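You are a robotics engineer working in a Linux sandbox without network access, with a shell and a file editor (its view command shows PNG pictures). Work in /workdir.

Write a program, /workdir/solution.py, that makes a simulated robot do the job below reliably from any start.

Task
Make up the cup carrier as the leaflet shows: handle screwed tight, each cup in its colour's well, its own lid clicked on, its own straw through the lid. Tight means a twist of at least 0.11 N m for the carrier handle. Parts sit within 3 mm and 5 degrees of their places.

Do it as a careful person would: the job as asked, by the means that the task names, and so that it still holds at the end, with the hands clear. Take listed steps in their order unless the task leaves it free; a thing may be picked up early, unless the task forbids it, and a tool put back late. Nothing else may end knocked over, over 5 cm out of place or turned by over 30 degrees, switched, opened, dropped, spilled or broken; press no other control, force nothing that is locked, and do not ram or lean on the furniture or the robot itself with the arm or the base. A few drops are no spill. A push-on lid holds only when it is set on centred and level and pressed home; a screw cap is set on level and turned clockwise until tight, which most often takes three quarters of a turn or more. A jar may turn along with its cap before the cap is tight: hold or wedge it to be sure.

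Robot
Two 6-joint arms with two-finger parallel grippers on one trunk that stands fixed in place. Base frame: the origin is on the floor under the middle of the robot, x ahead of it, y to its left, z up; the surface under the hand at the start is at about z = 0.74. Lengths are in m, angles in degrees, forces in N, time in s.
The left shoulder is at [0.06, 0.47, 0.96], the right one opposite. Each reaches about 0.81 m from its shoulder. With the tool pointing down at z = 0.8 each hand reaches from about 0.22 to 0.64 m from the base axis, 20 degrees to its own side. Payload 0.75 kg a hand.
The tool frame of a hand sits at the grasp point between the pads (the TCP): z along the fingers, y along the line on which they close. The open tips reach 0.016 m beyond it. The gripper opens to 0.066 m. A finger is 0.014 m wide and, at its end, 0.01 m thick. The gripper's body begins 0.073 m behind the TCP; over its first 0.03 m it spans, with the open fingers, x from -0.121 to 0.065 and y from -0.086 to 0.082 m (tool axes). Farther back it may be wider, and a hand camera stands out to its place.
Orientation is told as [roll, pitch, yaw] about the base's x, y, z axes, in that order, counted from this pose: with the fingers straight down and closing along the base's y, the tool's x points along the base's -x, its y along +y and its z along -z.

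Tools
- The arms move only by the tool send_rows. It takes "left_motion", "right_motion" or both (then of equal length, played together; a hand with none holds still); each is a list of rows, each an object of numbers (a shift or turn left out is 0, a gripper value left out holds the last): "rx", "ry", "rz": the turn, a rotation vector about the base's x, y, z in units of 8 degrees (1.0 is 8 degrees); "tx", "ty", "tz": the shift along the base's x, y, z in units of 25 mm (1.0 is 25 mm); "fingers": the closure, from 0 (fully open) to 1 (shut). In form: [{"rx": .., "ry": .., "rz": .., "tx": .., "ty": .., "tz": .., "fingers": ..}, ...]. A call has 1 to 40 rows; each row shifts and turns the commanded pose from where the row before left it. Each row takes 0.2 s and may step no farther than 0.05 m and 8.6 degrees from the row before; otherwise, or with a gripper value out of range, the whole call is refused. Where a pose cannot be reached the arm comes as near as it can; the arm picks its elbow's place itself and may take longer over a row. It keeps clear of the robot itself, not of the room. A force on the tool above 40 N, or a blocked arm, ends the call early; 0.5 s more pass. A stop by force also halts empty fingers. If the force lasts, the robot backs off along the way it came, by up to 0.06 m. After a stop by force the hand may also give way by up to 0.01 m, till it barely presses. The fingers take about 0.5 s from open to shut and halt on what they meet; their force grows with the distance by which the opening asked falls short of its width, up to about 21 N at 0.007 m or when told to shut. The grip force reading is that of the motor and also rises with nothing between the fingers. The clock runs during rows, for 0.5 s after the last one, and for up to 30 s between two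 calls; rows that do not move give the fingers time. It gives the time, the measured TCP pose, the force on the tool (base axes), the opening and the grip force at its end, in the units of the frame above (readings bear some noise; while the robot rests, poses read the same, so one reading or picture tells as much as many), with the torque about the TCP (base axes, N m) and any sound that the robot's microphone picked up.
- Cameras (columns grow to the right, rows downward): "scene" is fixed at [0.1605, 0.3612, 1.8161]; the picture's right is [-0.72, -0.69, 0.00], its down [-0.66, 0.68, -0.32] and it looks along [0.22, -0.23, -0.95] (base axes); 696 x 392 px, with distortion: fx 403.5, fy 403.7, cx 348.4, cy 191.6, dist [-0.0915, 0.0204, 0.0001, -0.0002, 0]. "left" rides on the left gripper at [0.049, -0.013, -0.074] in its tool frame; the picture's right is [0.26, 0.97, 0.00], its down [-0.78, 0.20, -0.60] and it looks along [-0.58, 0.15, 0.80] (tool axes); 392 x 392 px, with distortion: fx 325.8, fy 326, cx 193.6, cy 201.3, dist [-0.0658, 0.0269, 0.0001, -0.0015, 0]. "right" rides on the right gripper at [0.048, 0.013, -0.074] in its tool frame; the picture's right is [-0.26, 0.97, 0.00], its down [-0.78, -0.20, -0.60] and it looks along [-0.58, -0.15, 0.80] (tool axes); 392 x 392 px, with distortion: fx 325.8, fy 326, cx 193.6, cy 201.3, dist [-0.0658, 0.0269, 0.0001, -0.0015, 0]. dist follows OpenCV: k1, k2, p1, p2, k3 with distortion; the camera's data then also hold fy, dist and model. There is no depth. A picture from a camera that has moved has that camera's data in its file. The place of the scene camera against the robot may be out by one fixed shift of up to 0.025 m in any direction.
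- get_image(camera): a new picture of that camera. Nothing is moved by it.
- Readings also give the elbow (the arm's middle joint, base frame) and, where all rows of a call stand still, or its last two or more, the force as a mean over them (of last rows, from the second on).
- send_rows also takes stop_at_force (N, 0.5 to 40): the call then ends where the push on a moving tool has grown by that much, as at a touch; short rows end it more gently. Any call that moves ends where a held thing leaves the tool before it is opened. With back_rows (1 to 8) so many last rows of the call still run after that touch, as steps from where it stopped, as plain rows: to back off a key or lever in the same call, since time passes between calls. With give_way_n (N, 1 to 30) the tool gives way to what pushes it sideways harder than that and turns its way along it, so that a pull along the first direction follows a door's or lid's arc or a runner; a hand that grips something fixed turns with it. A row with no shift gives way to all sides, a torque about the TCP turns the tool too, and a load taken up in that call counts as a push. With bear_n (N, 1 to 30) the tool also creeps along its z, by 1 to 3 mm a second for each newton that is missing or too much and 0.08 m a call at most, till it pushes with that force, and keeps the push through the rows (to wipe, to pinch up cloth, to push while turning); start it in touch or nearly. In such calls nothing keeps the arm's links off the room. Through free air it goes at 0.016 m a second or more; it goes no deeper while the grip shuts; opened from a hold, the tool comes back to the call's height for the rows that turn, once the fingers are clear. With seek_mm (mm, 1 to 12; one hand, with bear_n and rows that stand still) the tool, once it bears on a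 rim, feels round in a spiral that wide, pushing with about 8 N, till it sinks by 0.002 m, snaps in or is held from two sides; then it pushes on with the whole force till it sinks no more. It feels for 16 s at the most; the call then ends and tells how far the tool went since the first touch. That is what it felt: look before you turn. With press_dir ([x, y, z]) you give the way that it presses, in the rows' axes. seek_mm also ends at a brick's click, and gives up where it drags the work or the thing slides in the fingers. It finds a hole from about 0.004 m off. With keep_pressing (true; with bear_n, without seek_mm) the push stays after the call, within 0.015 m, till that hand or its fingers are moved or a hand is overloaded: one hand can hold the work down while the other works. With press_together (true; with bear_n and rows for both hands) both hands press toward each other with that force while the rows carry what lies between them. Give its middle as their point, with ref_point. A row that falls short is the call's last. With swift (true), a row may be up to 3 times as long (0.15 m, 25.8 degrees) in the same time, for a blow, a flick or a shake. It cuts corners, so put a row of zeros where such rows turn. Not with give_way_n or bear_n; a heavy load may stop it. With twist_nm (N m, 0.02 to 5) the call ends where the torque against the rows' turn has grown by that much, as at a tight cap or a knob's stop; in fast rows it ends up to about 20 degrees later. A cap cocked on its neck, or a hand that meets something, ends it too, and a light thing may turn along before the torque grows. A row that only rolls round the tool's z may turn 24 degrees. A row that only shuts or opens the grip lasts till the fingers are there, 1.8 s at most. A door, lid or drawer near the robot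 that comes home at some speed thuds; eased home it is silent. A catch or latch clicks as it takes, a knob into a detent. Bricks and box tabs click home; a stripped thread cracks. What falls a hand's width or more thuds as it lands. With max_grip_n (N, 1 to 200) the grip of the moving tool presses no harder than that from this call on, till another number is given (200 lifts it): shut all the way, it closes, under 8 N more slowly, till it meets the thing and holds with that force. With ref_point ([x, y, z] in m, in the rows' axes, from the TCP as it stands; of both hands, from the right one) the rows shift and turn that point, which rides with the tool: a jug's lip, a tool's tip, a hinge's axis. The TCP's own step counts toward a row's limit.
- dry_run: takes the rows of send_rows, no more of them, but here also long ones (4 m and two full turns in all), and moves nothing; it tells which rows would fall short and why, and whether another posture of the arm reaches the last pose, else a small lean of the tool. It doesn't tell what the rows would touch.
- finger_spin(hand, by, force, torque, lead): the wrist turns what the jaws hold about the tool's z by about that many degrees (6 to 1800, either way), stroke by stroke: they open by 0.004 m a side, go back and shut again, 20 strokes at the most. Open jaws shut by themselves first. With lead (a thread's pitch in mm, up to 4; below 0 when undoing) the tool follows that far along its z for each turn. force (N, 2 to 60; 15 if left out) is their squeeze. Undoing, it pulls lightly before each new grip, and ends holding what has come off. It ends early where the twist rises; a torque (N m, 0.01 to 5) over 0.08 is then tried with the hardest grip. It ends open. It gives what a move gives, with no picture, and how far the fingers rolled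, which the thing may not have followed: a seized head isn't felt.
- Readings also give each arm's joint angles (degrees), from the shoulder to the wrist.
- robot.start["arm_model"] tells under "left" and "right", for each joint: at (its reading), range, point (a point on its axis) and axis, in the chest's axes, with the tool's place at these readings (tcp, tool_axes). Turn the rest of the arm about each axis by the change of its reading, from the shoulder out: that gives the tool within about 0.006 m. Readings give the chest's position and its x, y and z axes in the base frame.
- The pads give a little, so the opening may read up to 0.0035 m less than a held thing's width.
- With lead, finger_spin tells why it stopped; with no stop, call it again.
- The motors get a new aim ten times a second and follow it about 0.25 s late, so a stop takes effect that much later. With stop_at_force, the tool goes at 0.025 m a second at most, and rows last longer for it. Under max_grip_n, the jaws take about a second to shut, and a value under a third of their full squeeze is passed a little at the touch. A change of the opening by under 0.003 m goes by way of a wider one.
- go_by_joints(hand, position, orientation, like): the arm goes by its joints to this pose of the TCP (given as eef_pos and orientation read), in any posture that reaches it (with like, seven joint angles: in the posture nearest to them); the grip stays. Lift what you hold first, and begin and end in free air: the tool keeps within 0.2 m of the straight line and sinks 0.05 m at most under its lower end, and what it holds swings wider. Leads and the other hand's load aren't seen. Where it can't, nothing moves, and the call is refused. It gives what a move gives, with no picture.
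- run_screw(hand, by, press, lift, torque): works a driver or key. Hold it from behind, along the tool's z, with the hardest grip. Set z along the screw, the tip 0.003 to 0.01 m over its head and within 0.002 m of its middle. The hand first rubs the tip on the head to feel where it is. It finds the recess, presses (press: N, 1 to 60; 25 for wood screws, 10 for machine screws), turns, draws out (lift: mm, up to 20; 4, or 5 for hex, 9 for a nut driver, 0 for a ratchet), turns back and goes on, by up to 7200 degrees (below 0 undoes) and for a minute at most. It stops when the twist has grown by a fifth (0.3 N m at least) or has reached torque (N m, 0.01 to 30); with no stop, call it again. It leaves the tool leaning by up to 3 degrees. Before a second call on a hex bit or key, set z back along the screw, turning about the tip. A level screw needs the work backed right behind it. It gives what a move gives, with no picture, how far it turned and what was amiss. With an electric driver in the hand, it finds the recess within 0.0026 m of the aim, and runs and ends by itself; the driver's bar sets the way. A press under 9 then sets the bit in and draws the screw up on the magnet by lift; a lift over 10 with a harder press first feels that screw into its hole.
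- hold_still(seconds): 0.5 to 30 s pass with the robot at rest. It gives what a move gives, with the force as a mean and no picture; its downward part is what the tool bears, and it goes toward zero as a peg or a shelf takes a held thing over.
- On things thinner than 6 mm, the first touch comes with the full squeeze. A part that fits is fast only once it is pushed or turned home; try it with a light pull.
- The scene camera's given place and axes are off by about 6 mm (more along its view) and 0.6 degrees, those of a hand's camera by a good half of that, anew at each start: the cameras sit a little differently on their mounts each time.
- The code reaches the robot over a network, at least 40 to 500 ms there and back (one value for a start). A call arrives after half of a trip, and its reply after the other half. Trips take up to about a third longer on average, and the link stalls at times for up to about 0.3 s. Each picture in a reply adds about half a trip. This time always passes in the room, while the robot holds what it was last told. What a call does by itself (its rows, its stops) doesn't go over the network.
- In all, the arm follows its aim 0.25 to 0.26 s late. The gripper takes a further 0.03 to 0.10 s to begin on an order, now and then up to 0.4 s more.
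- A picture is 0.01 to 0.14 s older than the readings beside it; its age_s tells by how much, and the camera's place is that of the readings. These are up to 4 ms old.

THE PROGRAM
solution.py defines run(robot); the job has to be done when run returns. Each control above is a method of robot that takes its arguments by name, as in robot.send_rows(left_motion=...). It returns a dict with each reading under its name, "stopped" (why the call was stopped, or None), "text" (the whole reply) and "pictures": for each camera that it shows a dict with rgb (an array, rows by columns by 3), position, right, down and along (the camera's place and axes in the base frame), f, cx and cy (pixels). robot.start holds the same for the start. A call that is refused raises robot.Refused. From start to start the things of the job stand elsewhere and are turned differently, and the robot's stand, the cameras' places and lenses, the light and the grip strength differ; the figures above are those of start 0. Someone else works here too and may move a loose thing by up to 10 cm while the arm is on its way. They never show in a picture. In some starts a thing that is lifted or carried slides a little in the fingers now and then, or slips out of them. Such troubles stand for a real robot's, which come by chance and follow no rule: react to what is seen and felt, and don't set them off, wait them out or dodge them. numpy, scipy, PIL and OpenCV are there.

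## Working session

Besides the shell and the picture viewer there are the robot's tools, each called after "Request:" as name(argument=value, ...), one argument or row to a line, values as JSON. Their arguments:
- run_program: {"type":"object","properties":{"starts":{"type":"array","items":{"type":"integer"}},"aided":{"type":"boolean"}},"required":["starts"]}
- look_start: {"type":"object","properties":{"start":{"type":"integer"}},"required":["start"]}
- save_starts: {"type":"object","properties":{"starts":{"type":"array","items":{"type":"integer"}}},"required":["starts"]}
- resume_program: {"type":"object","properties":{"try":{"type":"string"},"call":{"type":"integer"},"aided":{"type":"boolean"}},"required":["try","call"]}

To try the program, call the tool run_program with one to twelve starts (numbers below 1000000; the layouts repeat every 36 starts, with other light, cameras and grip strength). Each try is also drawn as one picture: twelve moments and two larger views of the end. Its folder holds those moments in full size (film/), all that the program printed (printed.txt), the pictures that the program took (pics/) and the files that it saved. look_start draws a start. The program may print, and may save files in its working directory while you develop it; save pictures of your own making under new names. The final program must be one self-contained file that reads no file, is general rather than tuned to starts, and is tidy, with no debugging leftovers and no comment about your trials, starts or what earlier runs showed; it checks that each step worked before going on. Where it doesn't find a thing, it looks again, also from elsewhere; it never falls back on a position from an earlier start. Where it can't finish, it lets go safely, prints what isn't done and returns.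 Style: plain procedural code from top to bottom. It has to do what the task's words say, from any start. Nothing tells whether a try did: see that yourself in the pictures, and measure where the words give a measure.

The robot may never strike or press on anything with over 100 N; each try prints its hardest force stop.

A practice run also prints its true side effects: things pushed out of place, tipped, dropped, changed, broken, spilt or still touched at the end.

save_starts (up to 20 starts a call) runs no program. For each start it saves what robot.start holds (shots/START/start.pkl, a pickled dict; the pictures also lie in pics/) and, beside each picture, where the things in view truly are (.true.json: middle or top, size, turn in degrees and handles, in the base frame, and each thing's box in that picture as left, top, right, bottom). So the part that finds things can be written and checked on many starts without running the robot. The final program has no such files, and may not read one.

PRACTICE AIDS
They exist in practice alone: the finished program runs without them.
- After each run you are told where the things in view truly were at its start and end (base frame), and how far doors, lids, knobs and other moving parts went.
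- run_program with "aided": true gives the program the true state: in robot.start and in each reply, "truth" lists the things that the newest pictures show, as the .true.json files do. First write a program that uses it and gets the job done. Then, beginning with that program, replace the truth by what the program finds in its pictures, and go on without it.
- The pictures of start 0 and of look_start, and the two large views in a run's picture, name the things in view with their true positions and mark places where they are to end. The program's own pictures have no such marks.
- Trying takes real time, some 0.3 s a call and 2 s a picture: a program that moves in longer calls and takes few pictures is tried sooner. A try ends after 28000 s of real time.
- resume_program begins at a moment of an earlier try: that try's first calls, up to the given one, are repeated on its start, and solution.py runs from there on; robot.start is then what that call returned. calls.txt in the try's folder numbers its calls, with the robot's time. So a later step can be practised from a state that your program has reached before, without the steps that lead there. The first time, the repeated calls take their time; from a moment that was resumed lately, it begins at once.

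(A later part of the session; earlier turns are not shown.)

```bash
cd /workdir; ls; wc -l src/*.py; cat build.py
```

```text
build.py
dev
exp
kin.py
mont.py
pics
runs
shots
solution.py
src
start0
sub.py
v
  360 src/a_base.py
  410 src/b_vision.py
  331 src/c_motion.py
  205 src/d_survey.py
  205 src/e_grasp.py
  331 src/f_skills.py
  151 src/g_job.py
 1993 total
import sys,glob
# python3 build.py [extra files]: src/*.py + extras -> solution.py
parts=sorted(glob.glob('/workdir/src/*.py'))+sys.argv[1:]
open('/workdir/solution.py','w').write(''.join(open(p).read() for p in parts))
```

```bash
cd /workdir; cat src/a_base.py src/b_vision.py
```

```text
"""Make up the cup carrier: handle, cups, lids and straws, in the leaflet's order.

The joint readings are some degrees off, so one Kalman filter holds the errors of the arms and
cameras together with the poses of all things, and is fed with outlines found in the pictures.
Grasps, views and paths are planned against that model.

Lengths are in m and angles in radians. Poses are 4 x 4 frames; a thing's frame lies at its foot,
with z along its axis. Small motions are 6-vectors: shift, then turn.
"""
import cv2
import numpy as np
from scipy.spatial.transform import Rotation

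HANDS = ("left", "right")
OTHER = {"left": "right", "right": "left"}
COLOURS = ("red", "green", "blue")
PLAIN, RED, GREEN, BLUE, WOOD, DARK, RUBBER = range(7)
LABELS = {"red": RED, "green": GREEN, "blue": BLUE}
TABLE = 0.74
DEG = np.pi / 180
UP = np.array([0.0, 0.0, 1.0])

state = {}    # the robot, its last reply and the filter
arms = {}     # per hand: readings, command and the model of the joints' lag
things = {}   # per camera or thing: its parent, its pose on it and its shape
fixtures = {}  # things that are not tracked, but stand in the way
keep_out = {}  # spaces that the arms stay out of
chance = np.random.default_rng(1)


class Setback(Exception):
    """A step did not work out; the text says which."""


# ---------------------------------------------------------------- frames

inverse = np.linalg.inv


def norm(vectors):
    return np.sqrt((vectors * vectors).sum(-1))


def unit(vectors):
    return vectors / (norm(vectors)[..., None] + 1e-12)


def frame(rotation, position):
    shape = np.broadcast_shapes(np.shape(rotation)[:-2], np.shape(position)[:-1])
    pose = np.zeros(shape + (4, 4))
    pose[..., :3, :3], pose[..., :3, 3], pose[..., 3, 3] = rotation, position, 1
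    return pose


def shift(x=0.0, y=0.0, z=0.0):
    return frame(np.eye(3), np.stack(np.broadcast_arrays(x, y, z), -1))


def turn(axis, angle):
    pose = frame(np.eye(3), np.zeros(np.shape(angle) + (3,)))
    i, j = (axis + 1) % 3, (axis + 2) % 3
    pose[..., i, i] = pose[..., j, j] = np.cos(angle)
    pose[..., j, i], pose[..., i, j] = np.sin(angle), -np.sin(angle)
    return pose


def pointing(axis, position):
    """The frame at position whose z is turned onto axis by the shortest way."""
    half = unit(unit(axis) + [1e-6, 0, 1])
    rotation = (2 * half[..., :, None] * half[..., None, :] - np.eye(3)) * [-1, -1, 1]
    return frame(rotation, position)


def put(pose, points):
    return points @ np.swapaxes(pose[..., :3, :3], -1, -2) + pose[..., None, :3, 3]


def twist(motion):
    return frame(Rotation.from_rotvec(motion[..., 3:]).as_matrix(), motion[..., :3])


def untwist(pose):
    return np.r_[pose[:3, 3], Rotation.from_matrix(pose[:3, :3]).as_rotvec()]


def adjoint(pose):
    """Carries a small motion from the axes of pose into those that pose is given in."""
    matrix = np.zeros((6, 6))
    matrix[:3, :3] = matrix[3:, 3:] = pose[:3, :3]
    matrix[:3, 3:] = np.cross(pose[:3, 3], pose[:3, :3], axis=0)
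    return matrix


def spread(metres, degrees, about=np.eye(4)):
    """The covariance of a pose that may shift and turn this much along the axes of about."""
    root = adjoint(about) * np.r_[np.ones(3) * metres, np.ones(3) * degrees * DEG]
    return root @ root.T


# ---------------------------------------------------------------- arms

SHOULDER = {"left": np.array([0.06, 0.47, 0.96]), "right": np.array([0.06, -0.47, 0.96])}
LINKS = [shift(), shift(), shift(0.06, 0, 0.3), shift(), shift(0, 0, 0.3), shift()]
AXES = [2, 1, 1, 2, 1, 2]
WRIST_TO_TCP = 0.1997
LOWEST = np.array([-110, -80, 25, -168, -98, -168]) * DEG
HIGHEST = np.array([110, 66, 165, 168, 116, 168]) * DEG
OPEN = 0.066


def links(hand, q):
    """The frames of the six joints and of the TCP."""
    frames = [shift(*SHOULDER[hand])]
    for k, (link, axis) in enumerate(zip(LINKS, AXES)):
        frames.append(frames[-1] @ link @ turn(axis, q[..., k]))
    return np.stack(frames[1:] + [frames[-1] @ shift(z=WRIST_TO_TCP)], -3)


def tool(hand, q):
    return links(hand, q)[..., 6, :, :]


def screws(frames):
    """The small motion, in base axes, that each joint gives the tool."""
    axes = frames[np.arange(6), :3, AXES]
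    return np.c_[np.cross(frames[:6, :3, 3], axes), axes].T


def moments(frames):
    """Roughly the torque (N m) that the arm's own weight puts on each joint."""
    elbow, wrist, tcp = (frames[k, :3, 3] for k in (2, 4, 6))
    masses = [(2, 8, (frames[1, :3, 3] + elbow) / 2), (3, 9, (elbow + wrist) / 2), (6, 8, (wrist + tcp) / 2)]
    motions = screws(frames)
    return -sum((np.arange(6) < carried_by) * weight * (motions[2] + np.cross(point, UP) @ motions[3:])
                for carried_by, weight, point in masses)


def joints_for(hand, pose, bend):
    """The joint angles for a tool pose, with the wrist bent down (1) or up (-1); NaN out of reach."""
    wrist = pose[..., :3, 3] - WRIST_TO_TCP * pose[..., :3, 2] - SHOULDER[hand]
    upper, lower, kink = np.hypot(0.06, 0.3), 0.3, np.arctan2(0.06, 0.3)
    cosine = (norm(wrist) ** 2 - upper ** 2 - lower ** 2) / (2 * upper * lower)
    elbow = np.arccos(np.where(np.abs(cosine) < 1, cosine, np.nan))
    waist = np.arctan2(wrist[..., 1], wrist[..., 0])
    shoulder = (np.arctan2(norm(wrist[..., :2]), wrist[..., 2])
                - np.arctan2(lower * np.sin(elbow), upper + lower * np.cos(elbow)))
    rest = turn(1, -shoulder - elbow) @ turn(2, -waist) @ pose
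    return np.stack([waist, shoulder - kink, elbow + kink,
                     np.arctan2(bend * rest[..., 1, 2], bend * rest[..., 0, 2]),
                     bend * np.arccos(np.clip(rest[..., 2, 2], -1, 1)),
                     np.arctan2(bend * rest[..., 2, 1], -bend * rest[..., 2, 0])], -1)


def within_limits(hand, q):
    reading = q - state["x"][SLOTS[hand]][:6]
    return ((reading > LOWEST) & (reading < HIGHEST)).all(-1)


# ---------------------------------------------------------------- shapes

def round_part(label, profile, x=0.0, y=0.0, sides=64):
    """A convex part turned from a profile of (height, radius)."""
    angles = (np.arange(sides) + 0.5) * 2 * np.pi / sides
    points = np.array([[x + r * np.cos(a), y + r * np.sin(a), z] for z, r in profile for a in angles])
    radius, low, high = max(r for _, r in profile), profile[0][0], profile[-1][0]
    return dict(label=label, points=points, centre=shift(x, y, (low + high) / 2),
                size=np.array([radius, radius, (high - low) / 2, radius]))


def box_part(label, length, width, height):
    half = np.array([length, width, height]) / 2
    corners = np.array([[x, y, z] for z in (0, 2) for x in (-1, 1) for y in (-1, 1)])
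    return dict(label=label, points=corners * half, centre=shift(z=half[2]), size=np.r_[half, length + width])


def block(x, y, top):
    """A solid that fills the ranges x and y from the floor up to top."""
    return shift(np.mean(x), np.mean(y)), [box_part(DARK, np.ptp(x), np.ptp(y), top)]


BOARD = 0.008       # the thickness of the boards on the table
PLATE = 0.0135      # the carrier's thickness
WELL_TOP = 0.046
STUD_TOP = 0.028
CUP = 0.118
LID = 0.022
STRAW = 0.175
SOCKET = 0.048      # the height of the sockets in which the straws stand
KNOB = 0.18         # the height of the knob's middle on the handle
WELLS = {colour: 0.0625 * np.array([np.cos(angle * DEG), np.sin(angle * DEG)])
         for colour, angle in zip(COLOURS, (-150, -30, 90))}

# The corners of a finger in the tool's frame, when shut.
FINGER = np.array([[x, y, 0.0157] for x in (-0.0012, 0.0088) for y in (0, 0.00175)]
                  + [[x, y, -0.04] for x in (-0.0204, 0.02) for y in (0.0052, 0.0258)])

SHAPES = {
    "open fingers": [dict(box_part(RUBBER, 0.001, 0.001, 0.001), points=(FINGER + [0, OPEN / 2, 0]) * [1, side, 1]) for side in (1, -1)],
    "carrier": [round_part(WOOD, [(0, 0.0957), (0.002, 0.097), (PLATE, 0.097)])]
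    + [round_part(LABELS[c], [(PLATE, 0.029), (WELL_TOP, 0.029)], *WELLS[c]) for c in COLOURS],
    "handle": [round_part(WOOD, [(0.16, 0.0123), (0.165, 0.0162), (0.195, 0.0162), (0.2, 0.0123)], sides=8),
               round_part(DARK, [(0, 0.01), (0.02, 0.01)]),    # the foot mirrors its surroundings and shows no outline
               round_part(PLAIN, [(0.015, 0.005), (0.166, 0.005)])],
    "tray": [box_part(RED, 0.17, 0.14, 0.03)],
}
SOCKETS = {"red": (0.01, 0.005), "green": (0.1, 0.07), "blue": (0.01, 0.075), "handle": (0.1, -0.05)}
RACK = [round_part(PLAIN, [(0, radius), (SOCKET, radius)], *place) for radius, place in zip((0.007, 0.007, 0.007, 0.015), SOCKETS.values())]
for colour, label in LABELS.items():
    SHAPES[colour + " cup"] = [round_part(label, [(0, 0.0202), (0.113, 0.0245)]),
                               round_part(label, [(0.113, 0.0252), (0.1155, 0.026), (CUP, 0.0252)])]
    SHAPES[colour + " lid"] = [round_part(label, [(0, 0.0289), (0.005, 0.0294), (0.011, 0.029)]),
                               round_part(label, [(0.011, 0.011), (LID, 0.011)])]
    SHAPES[colour + " straw"] = [round_part(label, [(0, 0.004), (STRAW, 0.004)], sides=32)]


def kind(name):
    return name.split()[-1]


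def wobble(name, metres, degrees):
    """The covariance of a thing that may have moved about its middle.

    The carrier stays flat on the table, and the facets of the handle's knob may face any way.
    """
    if name == "carrier":
        return spread(np.array([metres, metres, 0.0003]), np.array([0.1, 0.1, degrees]))
    return spread(metres, np.array([degrees, degrees, 15 if name == "handle" else degrees]), SHAPES[name][0]["centre"])


def solids(placed):
    """Stacks the parts of {name: (pose, parts)}; each part counts as a box cut by a cylinder."""
    rows = [(name, index, pose @ part["centre"], part["size"], part["label"])
            for name, (pose, parts) in placed.items() for index, part in enumerate(parts)]
    names, indices, poses, sizes, labels = (np.array(column) for column in zip(*rows))
    return dict(name=names, index=indices, into=inverse(poses), size=sizes, label=labels)


def distances(bodies, points):
    """The signed distance of each point (columns) from each solid (rows)."""
    into = bodies["into"].astype(np.float32)
    x, y, z = np.abs(into[:, :3, :3] @ points.T.astype(np.float32) + into[:, :3, 3:]).transpose(1, 0, 2)
    half_x, half_y, half_z, radius = bodies["size"].T[:, :, None].astype(np.float32)
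    across = np.maximum(np.maximum(x - half_x, y - half_y), np.sqrt(x * x + y * y) - radius)
    along = z - half_z
    return np.sqrt(np.maximum(across, 0) ** 2 + np.maximum(along, 0) ** 2) + np.minimum(np.maximum(across, along), 0)


def ray_hits(bodies, eye, points, margin):
    """Where the rays from eye enter each solid: 1 at the point, infinite where they miss."""
    start = put(bodies["into"], eye[None])
    way = put(bodies["into"], points) - start + 1e-12
    size = bodies["size"][:, None] + margin
    reach = size[..., :3] * np.sign(way)
    a, b = (way[..., :2] ** 2).sum(-1), (way * start)[..., :2].sum(-1)
    square = b * b - a * ((start[..., :2] ** 2).sum(-1) - size[..., 3] ** 2)
    root = np.sqrt(np.maximum(square, 0))
    enter = np.maximum(((-reach - start) / way).max(-1), (-b - root) / a)
    leave = np.minimum(((reach - start) / way).min(-1), (-b + root) / a)
    return np.where((square > 0) & (enter < leave) & (leave > 0), enter, np.inf)


# ---------------------------------------------------------------- the filter

CAMERAS = ("left camera", "right camera", "scene camera")
SLOTS = {hand: slice(18 * k, 18 * k + 18) for k, hand in enumerate(HANDS)}
SLOTS.update({name: slice(36 + 6 * k, 42 + 6 * k) for k, name in enumerate(CAMERAS + tuple(SHAPES))})
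STATES = 36 + 6 * (len(CAMERAS) + len(SHAPES))

# An arm's true angles: its readings + a fixed offset + sag under its weight + slack that comes and goes.
OFFSET = np.array([2, 2, 2, 4, 4, 4]) * DEG
SAG = np.array([0.01, 0.1, 0.1, 0.5, 0.5, 0.01]) * DEG
SLACK = np.array([0.04, 0.04, 0.04, 0.08, 0.08, 0.08]) * DEG


def joint_error(hand, reading):
    offset, sag, slack = state["x"][SLOTS[hand]].reshape(3, 6)
    return offset + sag * moments(links(hand, reading)) + slack


def joints(hand):
    """The arm's true joint angles now."""
    return arms[hand]["reading"] + joint_error(hand, arms[hand]["reading"])


def readings():
    return {hand: arms[hand]["reading"] for hand in HANDS}


def locate(name, at=None):
    """The pose of a hand, camera or thing at the given readings, and its derivative by the filter's state."""
    derivative = np.zeros((6, STATES))
    if name is None:
        return np.eye(4), derivative
    if name in HANDS:
        reading = (at or readings())[name]
        frames = links(name, reading + joint_error(name, reading))
        motions = screws(frames)
        derivative[:, SLOTS[name]] = np.c_[motions, motions * moments(frames), motions]
        return frames[6], derivative
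    parent, derivative = locate(things[name]["parent"], at)
    pose = parent @ things[name]["base"] @ twist(state["x"][SLOTS[name]])
    derivative[:, SLOTS[name]] = adjoint(pose)
    return pose, derivative


def where(name):
    return locate(name)[0]


def attach(name, parent, pose, doubt):
    """From now on name, which is at pose within the covariance doubt, rides on parent."""
    things[name] = dict(parent=parent, base=inverse(where(parent)) @ pose)
    slot = SLOTS[name]
    state["x"][slot] = state["P"][slot] = state["P"][:, slot] = 0
    loosen(name, doubt)


def loosen(name, doubt):
    state["P"][SLOTS[name], SLOTS[name]] += doubt


def fade_slack(hand, moved):
    kept = 0.95 * np.exp(-moved / 0.7)
    slot = slice(SLOTS[hand].start + 12, SLOTS[hand].stop)
    state["x"][slot] *= kept
    state["P"][slot] *= kept
    state["P"][:, slot] *= kept
    state["P"][slot, slot] += np.diag(SLACK ** 2) * (1 - kept ** 2)


def gain(covariance, derivative, noise):
    """The Kalman gain, and the covariance of the surprise."""
    expected = derivative @ covariance @ derivative.T + noise
    return np.linalg.solve(expected, derivative @ covariance).T, expected


def feed(derivative, surprise, noise):
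    """Updates the filter with a measurement."""
    weights, expected = gain(state["P"], derivative, noise)
    state["x"] += weights @ surprise
    state["P"] -= weights @ expected @ weights.T
    for name in present():    # the state holds only small motions
        things[name]["base"] = things[name]["base"] @ twist(state["x"][SLOTS[name]])
        state["x"][SLOTS[name]] = 0


def align(name, pose, metres, degrees):
    """Tells the filter that a thing is at pose, within these doubts along the thing's axes."""
    now, derivative = locate(name)
    feed(adjoint(inverse(now)) @ derivative, untwist(inverse(now) @ pose), spread(metres, degrees))


def present():
    return [name for name in SHAPES if name in things]


def surroundings(skip=(), more=None):
    """All known things and fixtures, and any more that are given, as solids."""
    placed = {name: (where(name), SHAPES[name]) for name in present()} | fixtures | (more or {})
< truncated lines 360-518 >
...ing > 0.5) & (near(dark, 4, 5, 6) < 0.5))
    score = score * ending * np.sqrt(near(slope, 0)) * np.exp(-0.5 * (steps[6:-6] / reach) ** 2)
    rows, best = np.arange(len(pixels)), score.argmax(1)
    before, peak, beyond = (slope[rows, best + k] for k in (5, 6, 7))
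    offsets = steps[best + 6] + 0.25 * (before - beyond) / np.minimum(before - 2 * peak + beyond, -1e-6)
    return offsets, score[rows, best] > 0, ~dark[:, np.abs(steps) < 4].any(1) * np.where(labels == PLAIN, 0.3, 1)


def colour_ends(picture, pose, points, normals, labels):
    """At which outline points the colour ends within 2 mm; close up, that holds where sheen blurs the edge."""
    seen = put(inverse(picture["pose"]) @ pose, points)
    across = normals * 0.002 * picture["focal"] / seen[:, 2:]
    ends = (to_pixels(picture, seen)[:, None] + across[:, None] * [[-1], [1]]).astype(np.float32)
    inside, outside = (cv2.remap(picture["labels"], ends, None, cv2.INTER_NEAREST) == labels[:, None]).T
    return inside & ~outside & (seen[:, 2] < 0.25)


def edge_derivative(picture, pose, points, normals):
    """How far outline points move along their normals, in px, for a small motion of the thing."""
    view = inverse(picture["pose"]) @ pose
    seen = put(view, points)
    across = normals * picture["focal"] / seen[:, 2:]
    way = np.c_[across, -(across * seen[:, :2]).sum(1) / seen[:, 2]] @ view[:3, :3]
    return np.c_[way, np.cross(points, way)]


def nearness(name, pose, pictures):
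    return min(norm((picture["pose"] - pose @ SHAPES[name][0]["centre"])[:3, 3]) for picture in pictures)


def condense(derivative, normals, misses, weights, distance):
    """Boils many edge points down to six equations of unit noise; all of them may lie too far out, or on an oval."""
    x, y = normals.T
    rows = np.c_[np.ones(len(misses)), x * x - y * y, 2 * x * y, derivative, misses] * (np.sqrt(weights) / EDGE_NOISE)[:, None]
    bias = np.hypot(EDGE_BIAS, SIZE_BIAS * state["lenses"]["left camera"]["focal"][0] / distance) * np.array([1, 0.6, 0.6])
    triangle = np.linalg.qr(np.vstack([rows, np.diag(np.r_[1 / bias, np.zeros(7)])]), mode="r")
    return triangle[3:9, 3:9], triangle[3:9, 9]


def fit(name, guess, doubt, pictures, reach):
    """Lays a thing's outline on the edges in the pictures, starting reach px around the guess.

    Gives the pose, its equations, the number of outline points in plain view and the share that fits.
    """
    pose, others, firmness = guess, surroundings([name]), inverse(doubt)
    distance = nearness(name, guess, pictures) if pictures else 1
    for reach in np.r_[np.geomspace(max(reach, 3), 2.5, 2 + int(reach / 4)), 2.5]:
        matches = []
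        for picture in pictures:
            points, normals, labels = outline(name, pose, picture, others)
            if len(points):
                pixels = to_pixels(picture, put(inverse(picture["pose"]) @ pose, points))
                offsets, found, counts = find_edges(picture, pixels, normals, labels, round(2 * reach) / 2)
                matches.append((picture, points, normals, (pixels * normals).sum(1) + offsets, found, counts, labels))
        if not matches:
            return dict(pose=guess, seen=0, share=0.0)
        outward, found, counts, labels = (np.concatenate([match[k] for match in matches]) for k in (2, 4, 5, 6))
        for scale in (reach / 2, reach / 4, max(reach / 8, 0.5)):
            misses = np.concatenate([(to_pixels(picture, put(inverse(picture["pose"]) @ pose, points)) * normals).sum(1) - edges
                                     for picture, points, normals, edges, *_ in matches])
            derivative = np.vstack([edge_derivative(match[0], pose, *match[1:3]) for match in matches])
            weights = found / (1 + (misses / scale) ** 2) * np.where(labels == PLAIN, min(0.7, 5 / reach ** 2), 1)
            matrix, rest = condense(derivative, outward, misses, weights, distance)
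            step = -np.linalg.solve(matrix.T @ matrix + firmness, matrix.T @ rest + firmness @ untwist(inverse(guess) @ pose))
            pose, rest, misses = pose @ twist(step), rest + matrix @ step, misses + derivative @ step
    fitting = found & (np.abs(misses) < np.clip(0.2 / distance, 1, 2))
    nearly = np.concatenate([colour_ends(match[0], pose, *match[1:3], match[6]) for match in matches])
    counts = counts * np.where(nearly & ~fitting, 0.3, 1)
    return dict(pose=pose, matrix=matrix, rest=rest, seen=counts.sum(), share=counts @ fitting / max(counts.sum(), 1))


def observe(name, picture, guess=None, leeway=None):
    """Feeds the filter with a thing's outline. True if it is there, False if not, None if that is not to be told.

    If the thing shows clearly, but not where the filter would have it, it is taken to have moved within leeway.
    """
    picture["pose"], eye_derivative = locate(picture["camera"], picture["at"])
    pose, derivative = locate(name, picture["at"])
    guess = pose if guess is None else guess
    points, normals, _ = outline(name, guess, picture, surroundings([name]))
    if len(points) < 15:
        return None
    derivative = adjoint(inverse(pose)) @ (derivative - eye_derivative)
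    doubt = derivative @ state["P"] @ derivative.T + wobble(name, 0.0015, 1)
    moves = edge_derivative(picture, guess, points, normals)
    reach = np.clip(2.5 * np.sqrt(((moves @ doubt) * moves).sum(1).mean()), 3, 16 if guess is pose else 8)
    result = fit(name, guess, doubt, [picture], reach)
    if result["seen"] < 15:
        return None
    if result["share"] < 0.55:
        return False
    matrix, offset = result["matrix"], inverse(result["pose"]) @ pose
    surprise = -result["rest"] - matrix @ untwist(offset)
    noise = np.eye(6) + matrix @ SHAPE_NOISE @ matrix.T
    if surprise @ np.linalg.solve(gain(state["P"], matrix @ derivative, noise)[1], surprise) > 30:
        if result["share"] < 0.7 or result["seen"] < 30:
            return None
        loosen(name, wobble(name, 0.003, 1.5) if leeway is None else leeway)
    things[name]["base"], state["x"][SLOTS[name]] = things[name]["base"] @ inverse(offset), untwist(offset)
    feed(matrix @ derivative, surprise, noise)
    return True


def glance(hand):
    """Takes a picture with an empty hand's camera and observes all known things in it."""
    picture = shoot(hand + " camera")
    for name in present():
        observe(name, picture)


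# ---------------------------------------------------------------- finding things

def occupancy(points, label, pictures):
    """For each point, the share of the pictures that show the label there; other things may hide it."""
    flat = points.reshape(-1, 3).T.astype(np.float32)
    yes, total = np.zeros(flat.shape[1], np.float32), np.full(flat.shape[1], 0.4, np.float32)
    worth = np.array([1, 0.3, 0.3, 0.3, 0.3, 0], np.float32)
    worth[label] = 1
    for picture in pictures:
        into = inverse(picture["pose"]).astype(np.float32)
        x, y, z = into[:3, :3] @ flat + into[:3, 3:]
        z = np.maximum(z, 1e-4)
        column, row = ((part / z * np.float32(focal) + np.float32(middle + 1.5)).clip(0, size + 1).astype(np.int32)
                       for part, focal, middle, size in zip((x, y), picture["focal"], picture["middle"], picture["shape"][::-1]))
        seen = np.pad(picture["labels"], 1, constant_values=DARK)[row, column]
        yes += seen == label
        total += worth[seen]
    return (yes / total).reshape(points.shape[:-1])


def likeness(name, poses, pictures):
    """How well a thing at each pose fills its colours in the pictures, with none of them around it."""
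    parts = [part for part in SHAPES[name] if part["label"] != PLAIN]
    parts = parts if name == "carrier" else parts[:1]
    count, score = 10 if name == "carrier" else 24, 0
    angles = np.arange(count) * 2.4
    for part in parts:
        ways = np.c_[np.cos(angles), np.sin(angles)]
        ways /= np.abs(ways).max(1, keepdims=True) if name == "tray" else 1
        skin = np.c_[ways, np.linspace(-0.9, 0.9, count)] * part["size"][:3]
        around = np.vstack([skin + np.c_[ways, 0 * angles] * 0.007, np.outer([-1, 1, 1, 1], UP) * (part["size"][2] + 0.016)])
        inside = skin * ([0.8, 0.8, 1] if part["size"][0] > 0.01 else [0, 0, 1])
        filled = occupancy(put(poses @ part["centre"], np.vstack([inside, around])), part["label"], pictures)
        score = score + filled[:, :count].mean(1) - 0.8 * filled[:, count:].mean(1)
    return score / len(parts)


def unexplained(picture, name):
    """The picture without the patches of colour that the other known things account for."""
    labels, pose = picture["labels"].copy(), locate(picture["camera"], picture["at"])[0]
    for other in present():
        for part in SHAPES[other] if other != name else []:
            corners = put(inverse(pose) @ locate(other, picture["at"])[0], part["points"])
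            if corners[:, 2].min() > 0.02:
                patch = np.zeros_like(labels)
                cv2.fillConvexPoly(patch, cv2.convexHull(to_pixels(picture, corners).round().astype(np.int32)), 1)
                labels[(cv2.dilate(patch, np.ones((9, 9), np.uint8)) > 0) & (labels == part["label"])] = DARK
    return picture | dict(labels=labels, pose=pose)


def coloured_points(label, pictures, top):
    """Points over the table, up to the height top, at which most pictures show this colour."""
    points = [np.zeros((0, 3))]
    for picture in pictures:
        pixels = np.argwhere(picture["labels"] == label)[:, ::-1]
        if len(pixels) > 20:
            rays = np.c_[(chance.choice(pixels, 6000) - picture["middle"]) / picture["focal"], np.ones(6000)] @ picture["pose"][:3, :3].T
            lengths = (chance.uniform(TABLE, top, 6000) - picture["pose"][2, 3]) / rays[:, 2]
            points.append((picture["pose"][:3, 3] + rays * lengths[:, None])[lengths > 0.05])
    points = np.vstack(points)
    points = points[((points[:, :2] > (0.15, -0.7)) & (points[:, :2] < (1.0, 0.95))).all(1)]
    points = points[occupancy(points, label, pictures) > 0.55]
    return chance.permutation(points[np.unique((points / 0.003).astype(int), axis=0, return_index=True)[1]])


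def candidates(name, pictures):
    """The few poses at which the colours in the pictures suit a thing best."""
    part, flat = SHAPES[name][0], name in ("carrier", "tray")
    height, radius, half = part["centre"][2, 3], part["size"][0], part["size"][2]
    points = coloured_points(part["label"], pictures, TABLE + height + half + (0 if flat else 0.04))[:1500]
    if len(points) == 0:
        return []
    apart = norm(points[:, None] - points)
    first = chance.integers(len(points), size=2500)
    second = ((apart[first] < 2 * part["size"][:3].max()) * chance.random(apart[first].shape)).argmax(1)
    upright = (chance.random(len(first)) < 0.4) | flat
    axes = np.where(upright[:, None], UP, points[first] - points[second] + 1e-6)
    poses = pointing(axes, (points[first] + points[second]) / 2) @ turn(2, chance.uniform(0, 2 * np.pi, len(first)))
    poses[upright, 2, 3] = TABLE + height + (0 if flat else 0.006)

    def rate(centres):
        """Their likeness, less a penalty for floating or sinking."""
        steep = np.abs(centres[:, 2, 2]).clip(0, 1)
        lowest = centres[:, 2, 3] - steep * height - np.sqrt(1 - steep ** 2) * radius - TABLE
        return likeness(name, centres @ inverse(part["centre"]), pictures) - 8 * (np.abs(lowest - 0.004) - 0.005).clip(0)

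    scores = rate(poses)
    best = np.argsort(-scores)[:60]
    poses, scores, each = poses[best], scores[best], np.arange(len(best))
    freedom = np.array([1, 1, 0, 0, 0, 20] if flat else [1, 1, 1, 15, 15, 0])
    for size in (0.01, 0.006, 0.004, 0.002, 0.0015, 0.001):
        steps = chance.normal(0, size, (len(best), 16, 6)) * freedom * (chance.random((len(best), 16, 6)) < 0.6)
        steps[:, 0] = 0
        trials = poses[:, None] @ twist(steps.reshape(-1, 6)).reshape(-1, 16, 4, 4)
        rated = rate(trials.reshape(-1, 4, 4)).reshape(-1, 16)
        poses, scores = trials[each, rated.argmax(1)], rated.max(1)
    distinct = []
    for pose in poses[np.argsort(-scores)]:
        if all(norm(pose[:3, 3] - other[:3, 3]) > 0.025 for other in distinct):
            distinct.append(pose)
    ends = [np.eye(4)] if flat else [np.eye(4), turn(0, np.pi)]
    guesses = [pose @ end @ inverse(part["centre"]) for pose in distinct[:4] for end in ends]
    if name == "handle":    # the knob alone tells little of where the rod points
        guesses += [pointing(np.array([np.cos(a), np.sin(a), 0.03]), distinct[0][:3, 3]) @ inverse(part["centre"])
                    for a in np.arange(0, 360, 6) * DEG if distinct[0][2, 3] < TABLE + 0.08]
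        guesses += [shift(*pose[:3, 3]) @ inverse(part["centre"]) for pose in distinct[:2]]
    return [guess for guess in guesses if guess[2, 2] > -0.7 or kind(name) == "cup"]


def rests(name, pose):
    """Whether a thing at this pose would lie on the table, on a board or on something else."""
    points = put(pose, np.vstack([part["points"] for part in SHAPES[name]]))
    lowest = points[:, 2].min() - TABLE
    return lowest > -0.008 and (lowest < 0.016 or abs(distances(surroundings([name, "leaflet"]), points).min()) < 0.004)


def search(name, pictures):
    """The pose at which the pictures show a thing, or None."""
    pictures = [unexplained(picture, name) for picture in pictures]
    centre = SHAPES[name][0]["centre"]
    best, best_score = None, 0.55
    for guess in candidates(name, pictures):
        middle = (guess @ centre)[None, :3, 3]
        showing = [picture for picture in pictures if shows(picture, middle)[0]]
        showing = sorted(showing, key=lambda picture: norm(picture["pose"][:3, 3] - middle[0]))[:5]
        pose = fit(name, guess, wobble(name, 0.005, 6), showing, 7)["pose"]
        results = [fit(name, pose, wobble(name, 0.003, 1), [picture], 5) for picture in showing]
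        score = sum(result["share"] * result["seen"] for result in results) / (sum(result["seen"] for result in results) + 15)
        if score > best_score and len(showing) > 1 and rests(name, pose):
            best, best_score = pose, score
    return best


def retrace(name, picture, doubt):
    """Like observe, for a thing that may have moved as far as the covariance doubt."""
    pose, bare = locate(name, picture["at"])[0], [unexplained(picture, name)]
    guesses = pose @ twist(chance.multivariate_normal(np.zeros(6), doubt, 2500) * chance.random((2500, 1)))
    guesses = [pose, *guesses[np.argsort(-likeness(name, guesses, bare))[:3]]]
    results = [fit(name, guess, wobble(name, 0.003, 3), bare, 10) for guess in guesses]
    scores = np.array([result["share"] * result["seen"] / (result["seen"] + 8) for result in results])
    if scores[1:].max() > max(scores[0] + 0.1, 0.6):
        return observe(name, picture, results[scores.argmax()]["pose"], doubt)
    return observe(name, picture, results[0]["pose"] if scores[0] > 0.7 else None)
```

```bash
cd /workdir; sed -n 355,360p src/a_base.py; sed -n 1,165p src/b_vision.py
```

```text
def surroundings(skip=(), more=None):
    """All known things and fixtures, and any more that are given, as solids."""
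    placed = {name: (where(name), SHAPES[name]) for name in present()} | fixtures | (more or {})
    return solids({name: entry for name, entry in placed.items() if name not in skip})


# ---------------------------------------------------------------- pictures

EDGE_NOISE = 0.5    # px, of one point of an outline
EDGE_BIAS = 0.25    # px, common to all its points
SIZE_BIAS = 0.00025
SHAPE_NOISE = spread(0.0001, 0.05)


def colour_cast(rgb):
    """The logarithm of red and blue over green on the picture's white surfaces."""
    pixels = cv2.resize(rgb, None, fx=0.25, fy=0.25, interpolation=cv2.INTER_AREA).reshape(-1, 3) + 1.0
    tints = np.log(pixels[:, [0, 2]] / pixels[:, [1]])
    tints = tints[(pixels.max(1) > 50) & (np.abs(tints + [0, 0.05]) < 0.25).all(1)]
    if len(tints) < 100:
        return np.zeros(2)
    cast = np.array([np.median(tints[:, 0]), np.percentile(tints[:, 1], 70)])
    for _ in range(5):
        away = norm(tints - cast)
        cast = np.median(tints[away <= max(0.06, away.min())], 0)
    return cast


def colour_labels(rgb):
    smooth = cv2.GaussianBlur(rgb, (0, 0), 0.6).clip(0) + 4
    redness, blueness = np.log(smooth[..., 0] / smooth[..., 1]), np.log(smooth[..., 2] / smooth[..., 1])
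    labels = np.full(redness.shape, PLAIN, np.uint8)
    labels[smooth.max(2) < 42] = DARK
    labels[(redness > 0.17) & (blueness < -0.12)] = WOOD
    labels[(redness > 0.25) & (blueness > 0.09 - 0.8 * redness)] = RED
    labels[(redness < -0.17) & (blueness < -0.1)] = GREEN
    labels[(blueness > 0.22) & (redness < 0.1)] = BLUE
    labels[smooth.max(2) < 20] = DARK
    return labels


def to_pixels(picture, points):
    return points[..., :2] / points[..., 2:] * picture["focal"] + picture["middle"]


def robot_depth(picture):
    """For each pixel, about how far off the robot itself is there; infinite where it does not show."""
    patches, into = [], inverse(picture["pose"])
    angles = np.arange(12) * np.pi / 6
    for hand in HANDS:
        q, gap = picture["at"][hand] + joint_error(hand, picture["at"][hand]), arms[hand]["gap"]
        own = things[picture["camera"]]["parent"] == hand
        for side in (1, -1):
            corners = put(into @ tool(hand, q), (FINGER + [0, gap / 2, 0]) * [1, side, 1])
            patches += [(0 if own else corners[:, 2].mean() - 0.02, corners)]
        centres, radii = arm_balls(hand, q, gap)
        for centre, radius in zip(put(into, centres), radii):
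            if radius > 0.01 and not own:
                ring = put(pointing(centre, centre), np.c_[np.cos(angles), np.sin(angles), 0 * angles] * (1.2 * radius))
                patches.append((centre[2], ring))
    depth = np.full(picture["shape"], np.inf, np.float32)
    for distance, corners in sorted(patches, key=lambda patch: -patch[0]):
        if corners[:, 2].min() > 0.005:
            cv2.fillConvexPoly(depth, cv2.convexHull(to_pixels(picture, corners).round().astype(np.int32)), float(distance))
    return cv2.erode(depth, np.ones((7, 7), np.uint8))


def bare_picture(camera, at):
    """What is known of a picture before it is taken at the given readings."""
    picture = dict(state["lenses"][camera], camera=camera, at=at, pose=locate(camera, at)[0])
    return picture | dict(robot=robot_depth(picture))


def develop(camera, shot):
    """Undistorts and white-balances a shot, and labels its colours."""
    picture = bare_picture(camera, readings())
    state["casts"][camera].append(colour_cast(shot["rgb"]))
    red, blue = np.median(state["casts"][camera], 0)
    matrix = np.array([[shot["f"], 0, shot["cx"]], [0, shot["fy"], shot["cy"]], [0, 0, 1]])
    maps = cv2.initUndistortRectifyMap(matrix, np.array(shot["dist"]), None, matrix, picture["shape"][::-1], cv2.CV_32FC1)
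    balanced = (shot["rgb"] * np.exp([-red, 0, -blue])).astype(np.float32)
    picture["rgb"] = cv2.remap(balanced, *maps, cv2.INTER_CUBIC)
    picture["labels"] = colour_labels(picture["rgb"])
    picture["labels"][(picture["robot"] < np.inf) & (picture["labels"] == PLAIN) | (picture["robot"] == 0)] = DARK
    return picture


def shoot(camera):
    source = camera.split()[0]
    return develop(camera, state["robot"].get_image(camera=source)["pictures"][source])


# ---------------------------------------------------------------- outlines

def in_view(picture, points, border=5):
    pixels = to_pixels(picture, points)
    return (points[..., 2] > 0.03) & ((pixels > border) & (pixels < np.array(picture["shape"][::-1]) - border)).all(-1)


def shows(picture, points):
    """Which points (base frame) lie in the picture and are not hidden by the robot."""
    seen = put(inverse(picture["pose"]), points)
    shown = in_view(picture, seen)
    columns, rows = to_pixels(picture, seen[shown]).astype(int).T
    shown[shown] = picture["robot"][rows, columns] > seen[shown, 2]
    return shown


def outline(name, pose, picture, others):
    """Points on the visible outline of a thing, in its own frame, with their outward normals and labels."""
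    view = inverse(picture["pose"]) @ pose
    found = [(np.zeros((0, 3)), np.zeros((0, 2)), np.zeros(0, int))]
    for index, part in enumerate(SHAPES[name]):
        corners = part["points"]
        seen = put(view, corners)
        flat = (seen[:, :2] / seen[:, 2:].clip(0.02) * picture["focal"]).astype(np.float32)
        ring = cv2.convexHull(flat, returnPoints=False)[:, 0]
        after = np.roll(ring, -1)
        sides = flat[after] - flat[ring]
        ends = np.cumsum(norm(sides) + 1e-6)
        along = np.arange(1.0, ends[-1], max(3, ends[-1] / 250))
        side = np.searchsorted(ends, along)
        back = ((ends[side] - along) / (norm(sides)[side] + 1e-6))[:, None]
        points = corners[ring[side]] * back + corners[after[side]] * (1 - back)
        keep = in_view(picture, put(view, points)) & (np.minimum(seen[ring, 2], seen[after, 2])[side] > 0.02)
        found.append((points[keep], unit(sides[side, ::-1] * [1, -1])[keep], np.full(keep.sum(), index)))
    points, normals, indices = (np.concatenate(column) for column in zip(*found))
    labels = np.array([part["label"] for part in SHAPES[name]])[indices]
    columns, rows = to_pixels(picture, put(view, points)).round().astype(int).T
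    clear = (picture["robot"][rows, columns] > put(view, points)[:, 2]) & (labels != DARK)
    eye, placed = picture["pose"][:3, 3], put(pose, points)
    if kind(name) == "straw" and pose[2, 2] > 0.9:
        clear &= placed[:, 2] > TABLE + SOCKET + 0.005
    if kind(name) == "cup":    # seen from end on, its wall mirrors the table
        clear &= (indices > 0) | (np.abs(unit(placed - eye) @ pose[:3, 2]) < np.cos(32 * DEG))
    beside = placed + np.c_[normals / picture["focal"], 0 * indices] @ picture["pose"][:3, :3].T * 2.5 * norm(placed - eye)[:, None]
    for bodies, own in ((solids({name: (pose, SHAPES[name])}), True), (others, False)):
        foreign = (bodies["index"][:, None] != indices) | (not own)
        hidden = ray_hits(bodies, eye, placed, -0.0005) < 1
        hits = ray_hits(bodies, eye, beside, 0)
        blends = (bodies["label"][:, None] == labels) & (labels != PLAIN) & (hits < np.inf)
        clear &= ~(foreign & (hidden | blends | (hits < 0.97))).any(0)
    return points[clear], normals[clear], labels[clear]


def find_edges(picture, pixels, normals, labels, reach):
    """Searches along each normal for the edge where the label ends; gives offsets, finds and how much each point counts."""
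    steps = np.arange(-reach - 3, reach + 3.01, 0.5)
    lines = (pixels[:, None] + steps[:, None] * normals[:, None]).astype(np.float32)
    rgb = cv2.remap(picture["rgb"], lines[..., 0], lines[..., 1], cv2.INTER_CUBIC)
    seen = cv2.remap(picture["labels"], lines[..., 0], lines[..., 1], cv2.INTER_NEAREST, borderValue=DARK)
    rgb -= rgb.mean(2, keepdims=True) * np.where(labels == PLAIN, 0, 0.8)[:, None, None]    # shadows count for little
    slope = np.pad(norm(rgb[:, 2:] - rgb[:, :-2]), ((0, 0), (1, 1)))

    def near(values, *offsets):
        return sum(values[:, 6 + k:len(steps) - 6 + k] * 1.0 for k in offsets) / len(offsets)

    mine, dark = seen == labels[:, None], seen == DARK
    ending = np.where(labels[:, None] == PLAIN, near(mine, -3) * 0.6 + near(~mine, 4) * 0.4,
                      np.maximum(near(mine, -1, -2, -3), 0.8 * near(mine, -4, -5, -6)) - near(mine, 4, 5, 6))
    score = ((near(slope, 0) >= near(slope, -1)) & (near(slope, 0) > near(slope, 1)) & (near(slope, 0) > 2.5)
             & (ending > 0.5) & (near(dark, 4, 5, 6) < 0.5))
    score = score * ending * np.sqrt(near(slope, 0)) * np.exp(-0.5 * (steps[6:-6] / reach) ** 2)
    rows, best = np.arange(len(pixels)), score.argmax(1)
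    before, peak, beyond = (slope[rows, best + k] for k in (5, 6, 7))
    offsets = steps[best + 6] + 0.25 * (before - beyond) / np.minimum(before - 2 * peak + beyond, -1e-6)
    return offsets, score[rows, best] > 0, ~dark[:, np.abs(steps) < 4].any(1) * np.where(labels == PLAIN, 0.3, 1)
```

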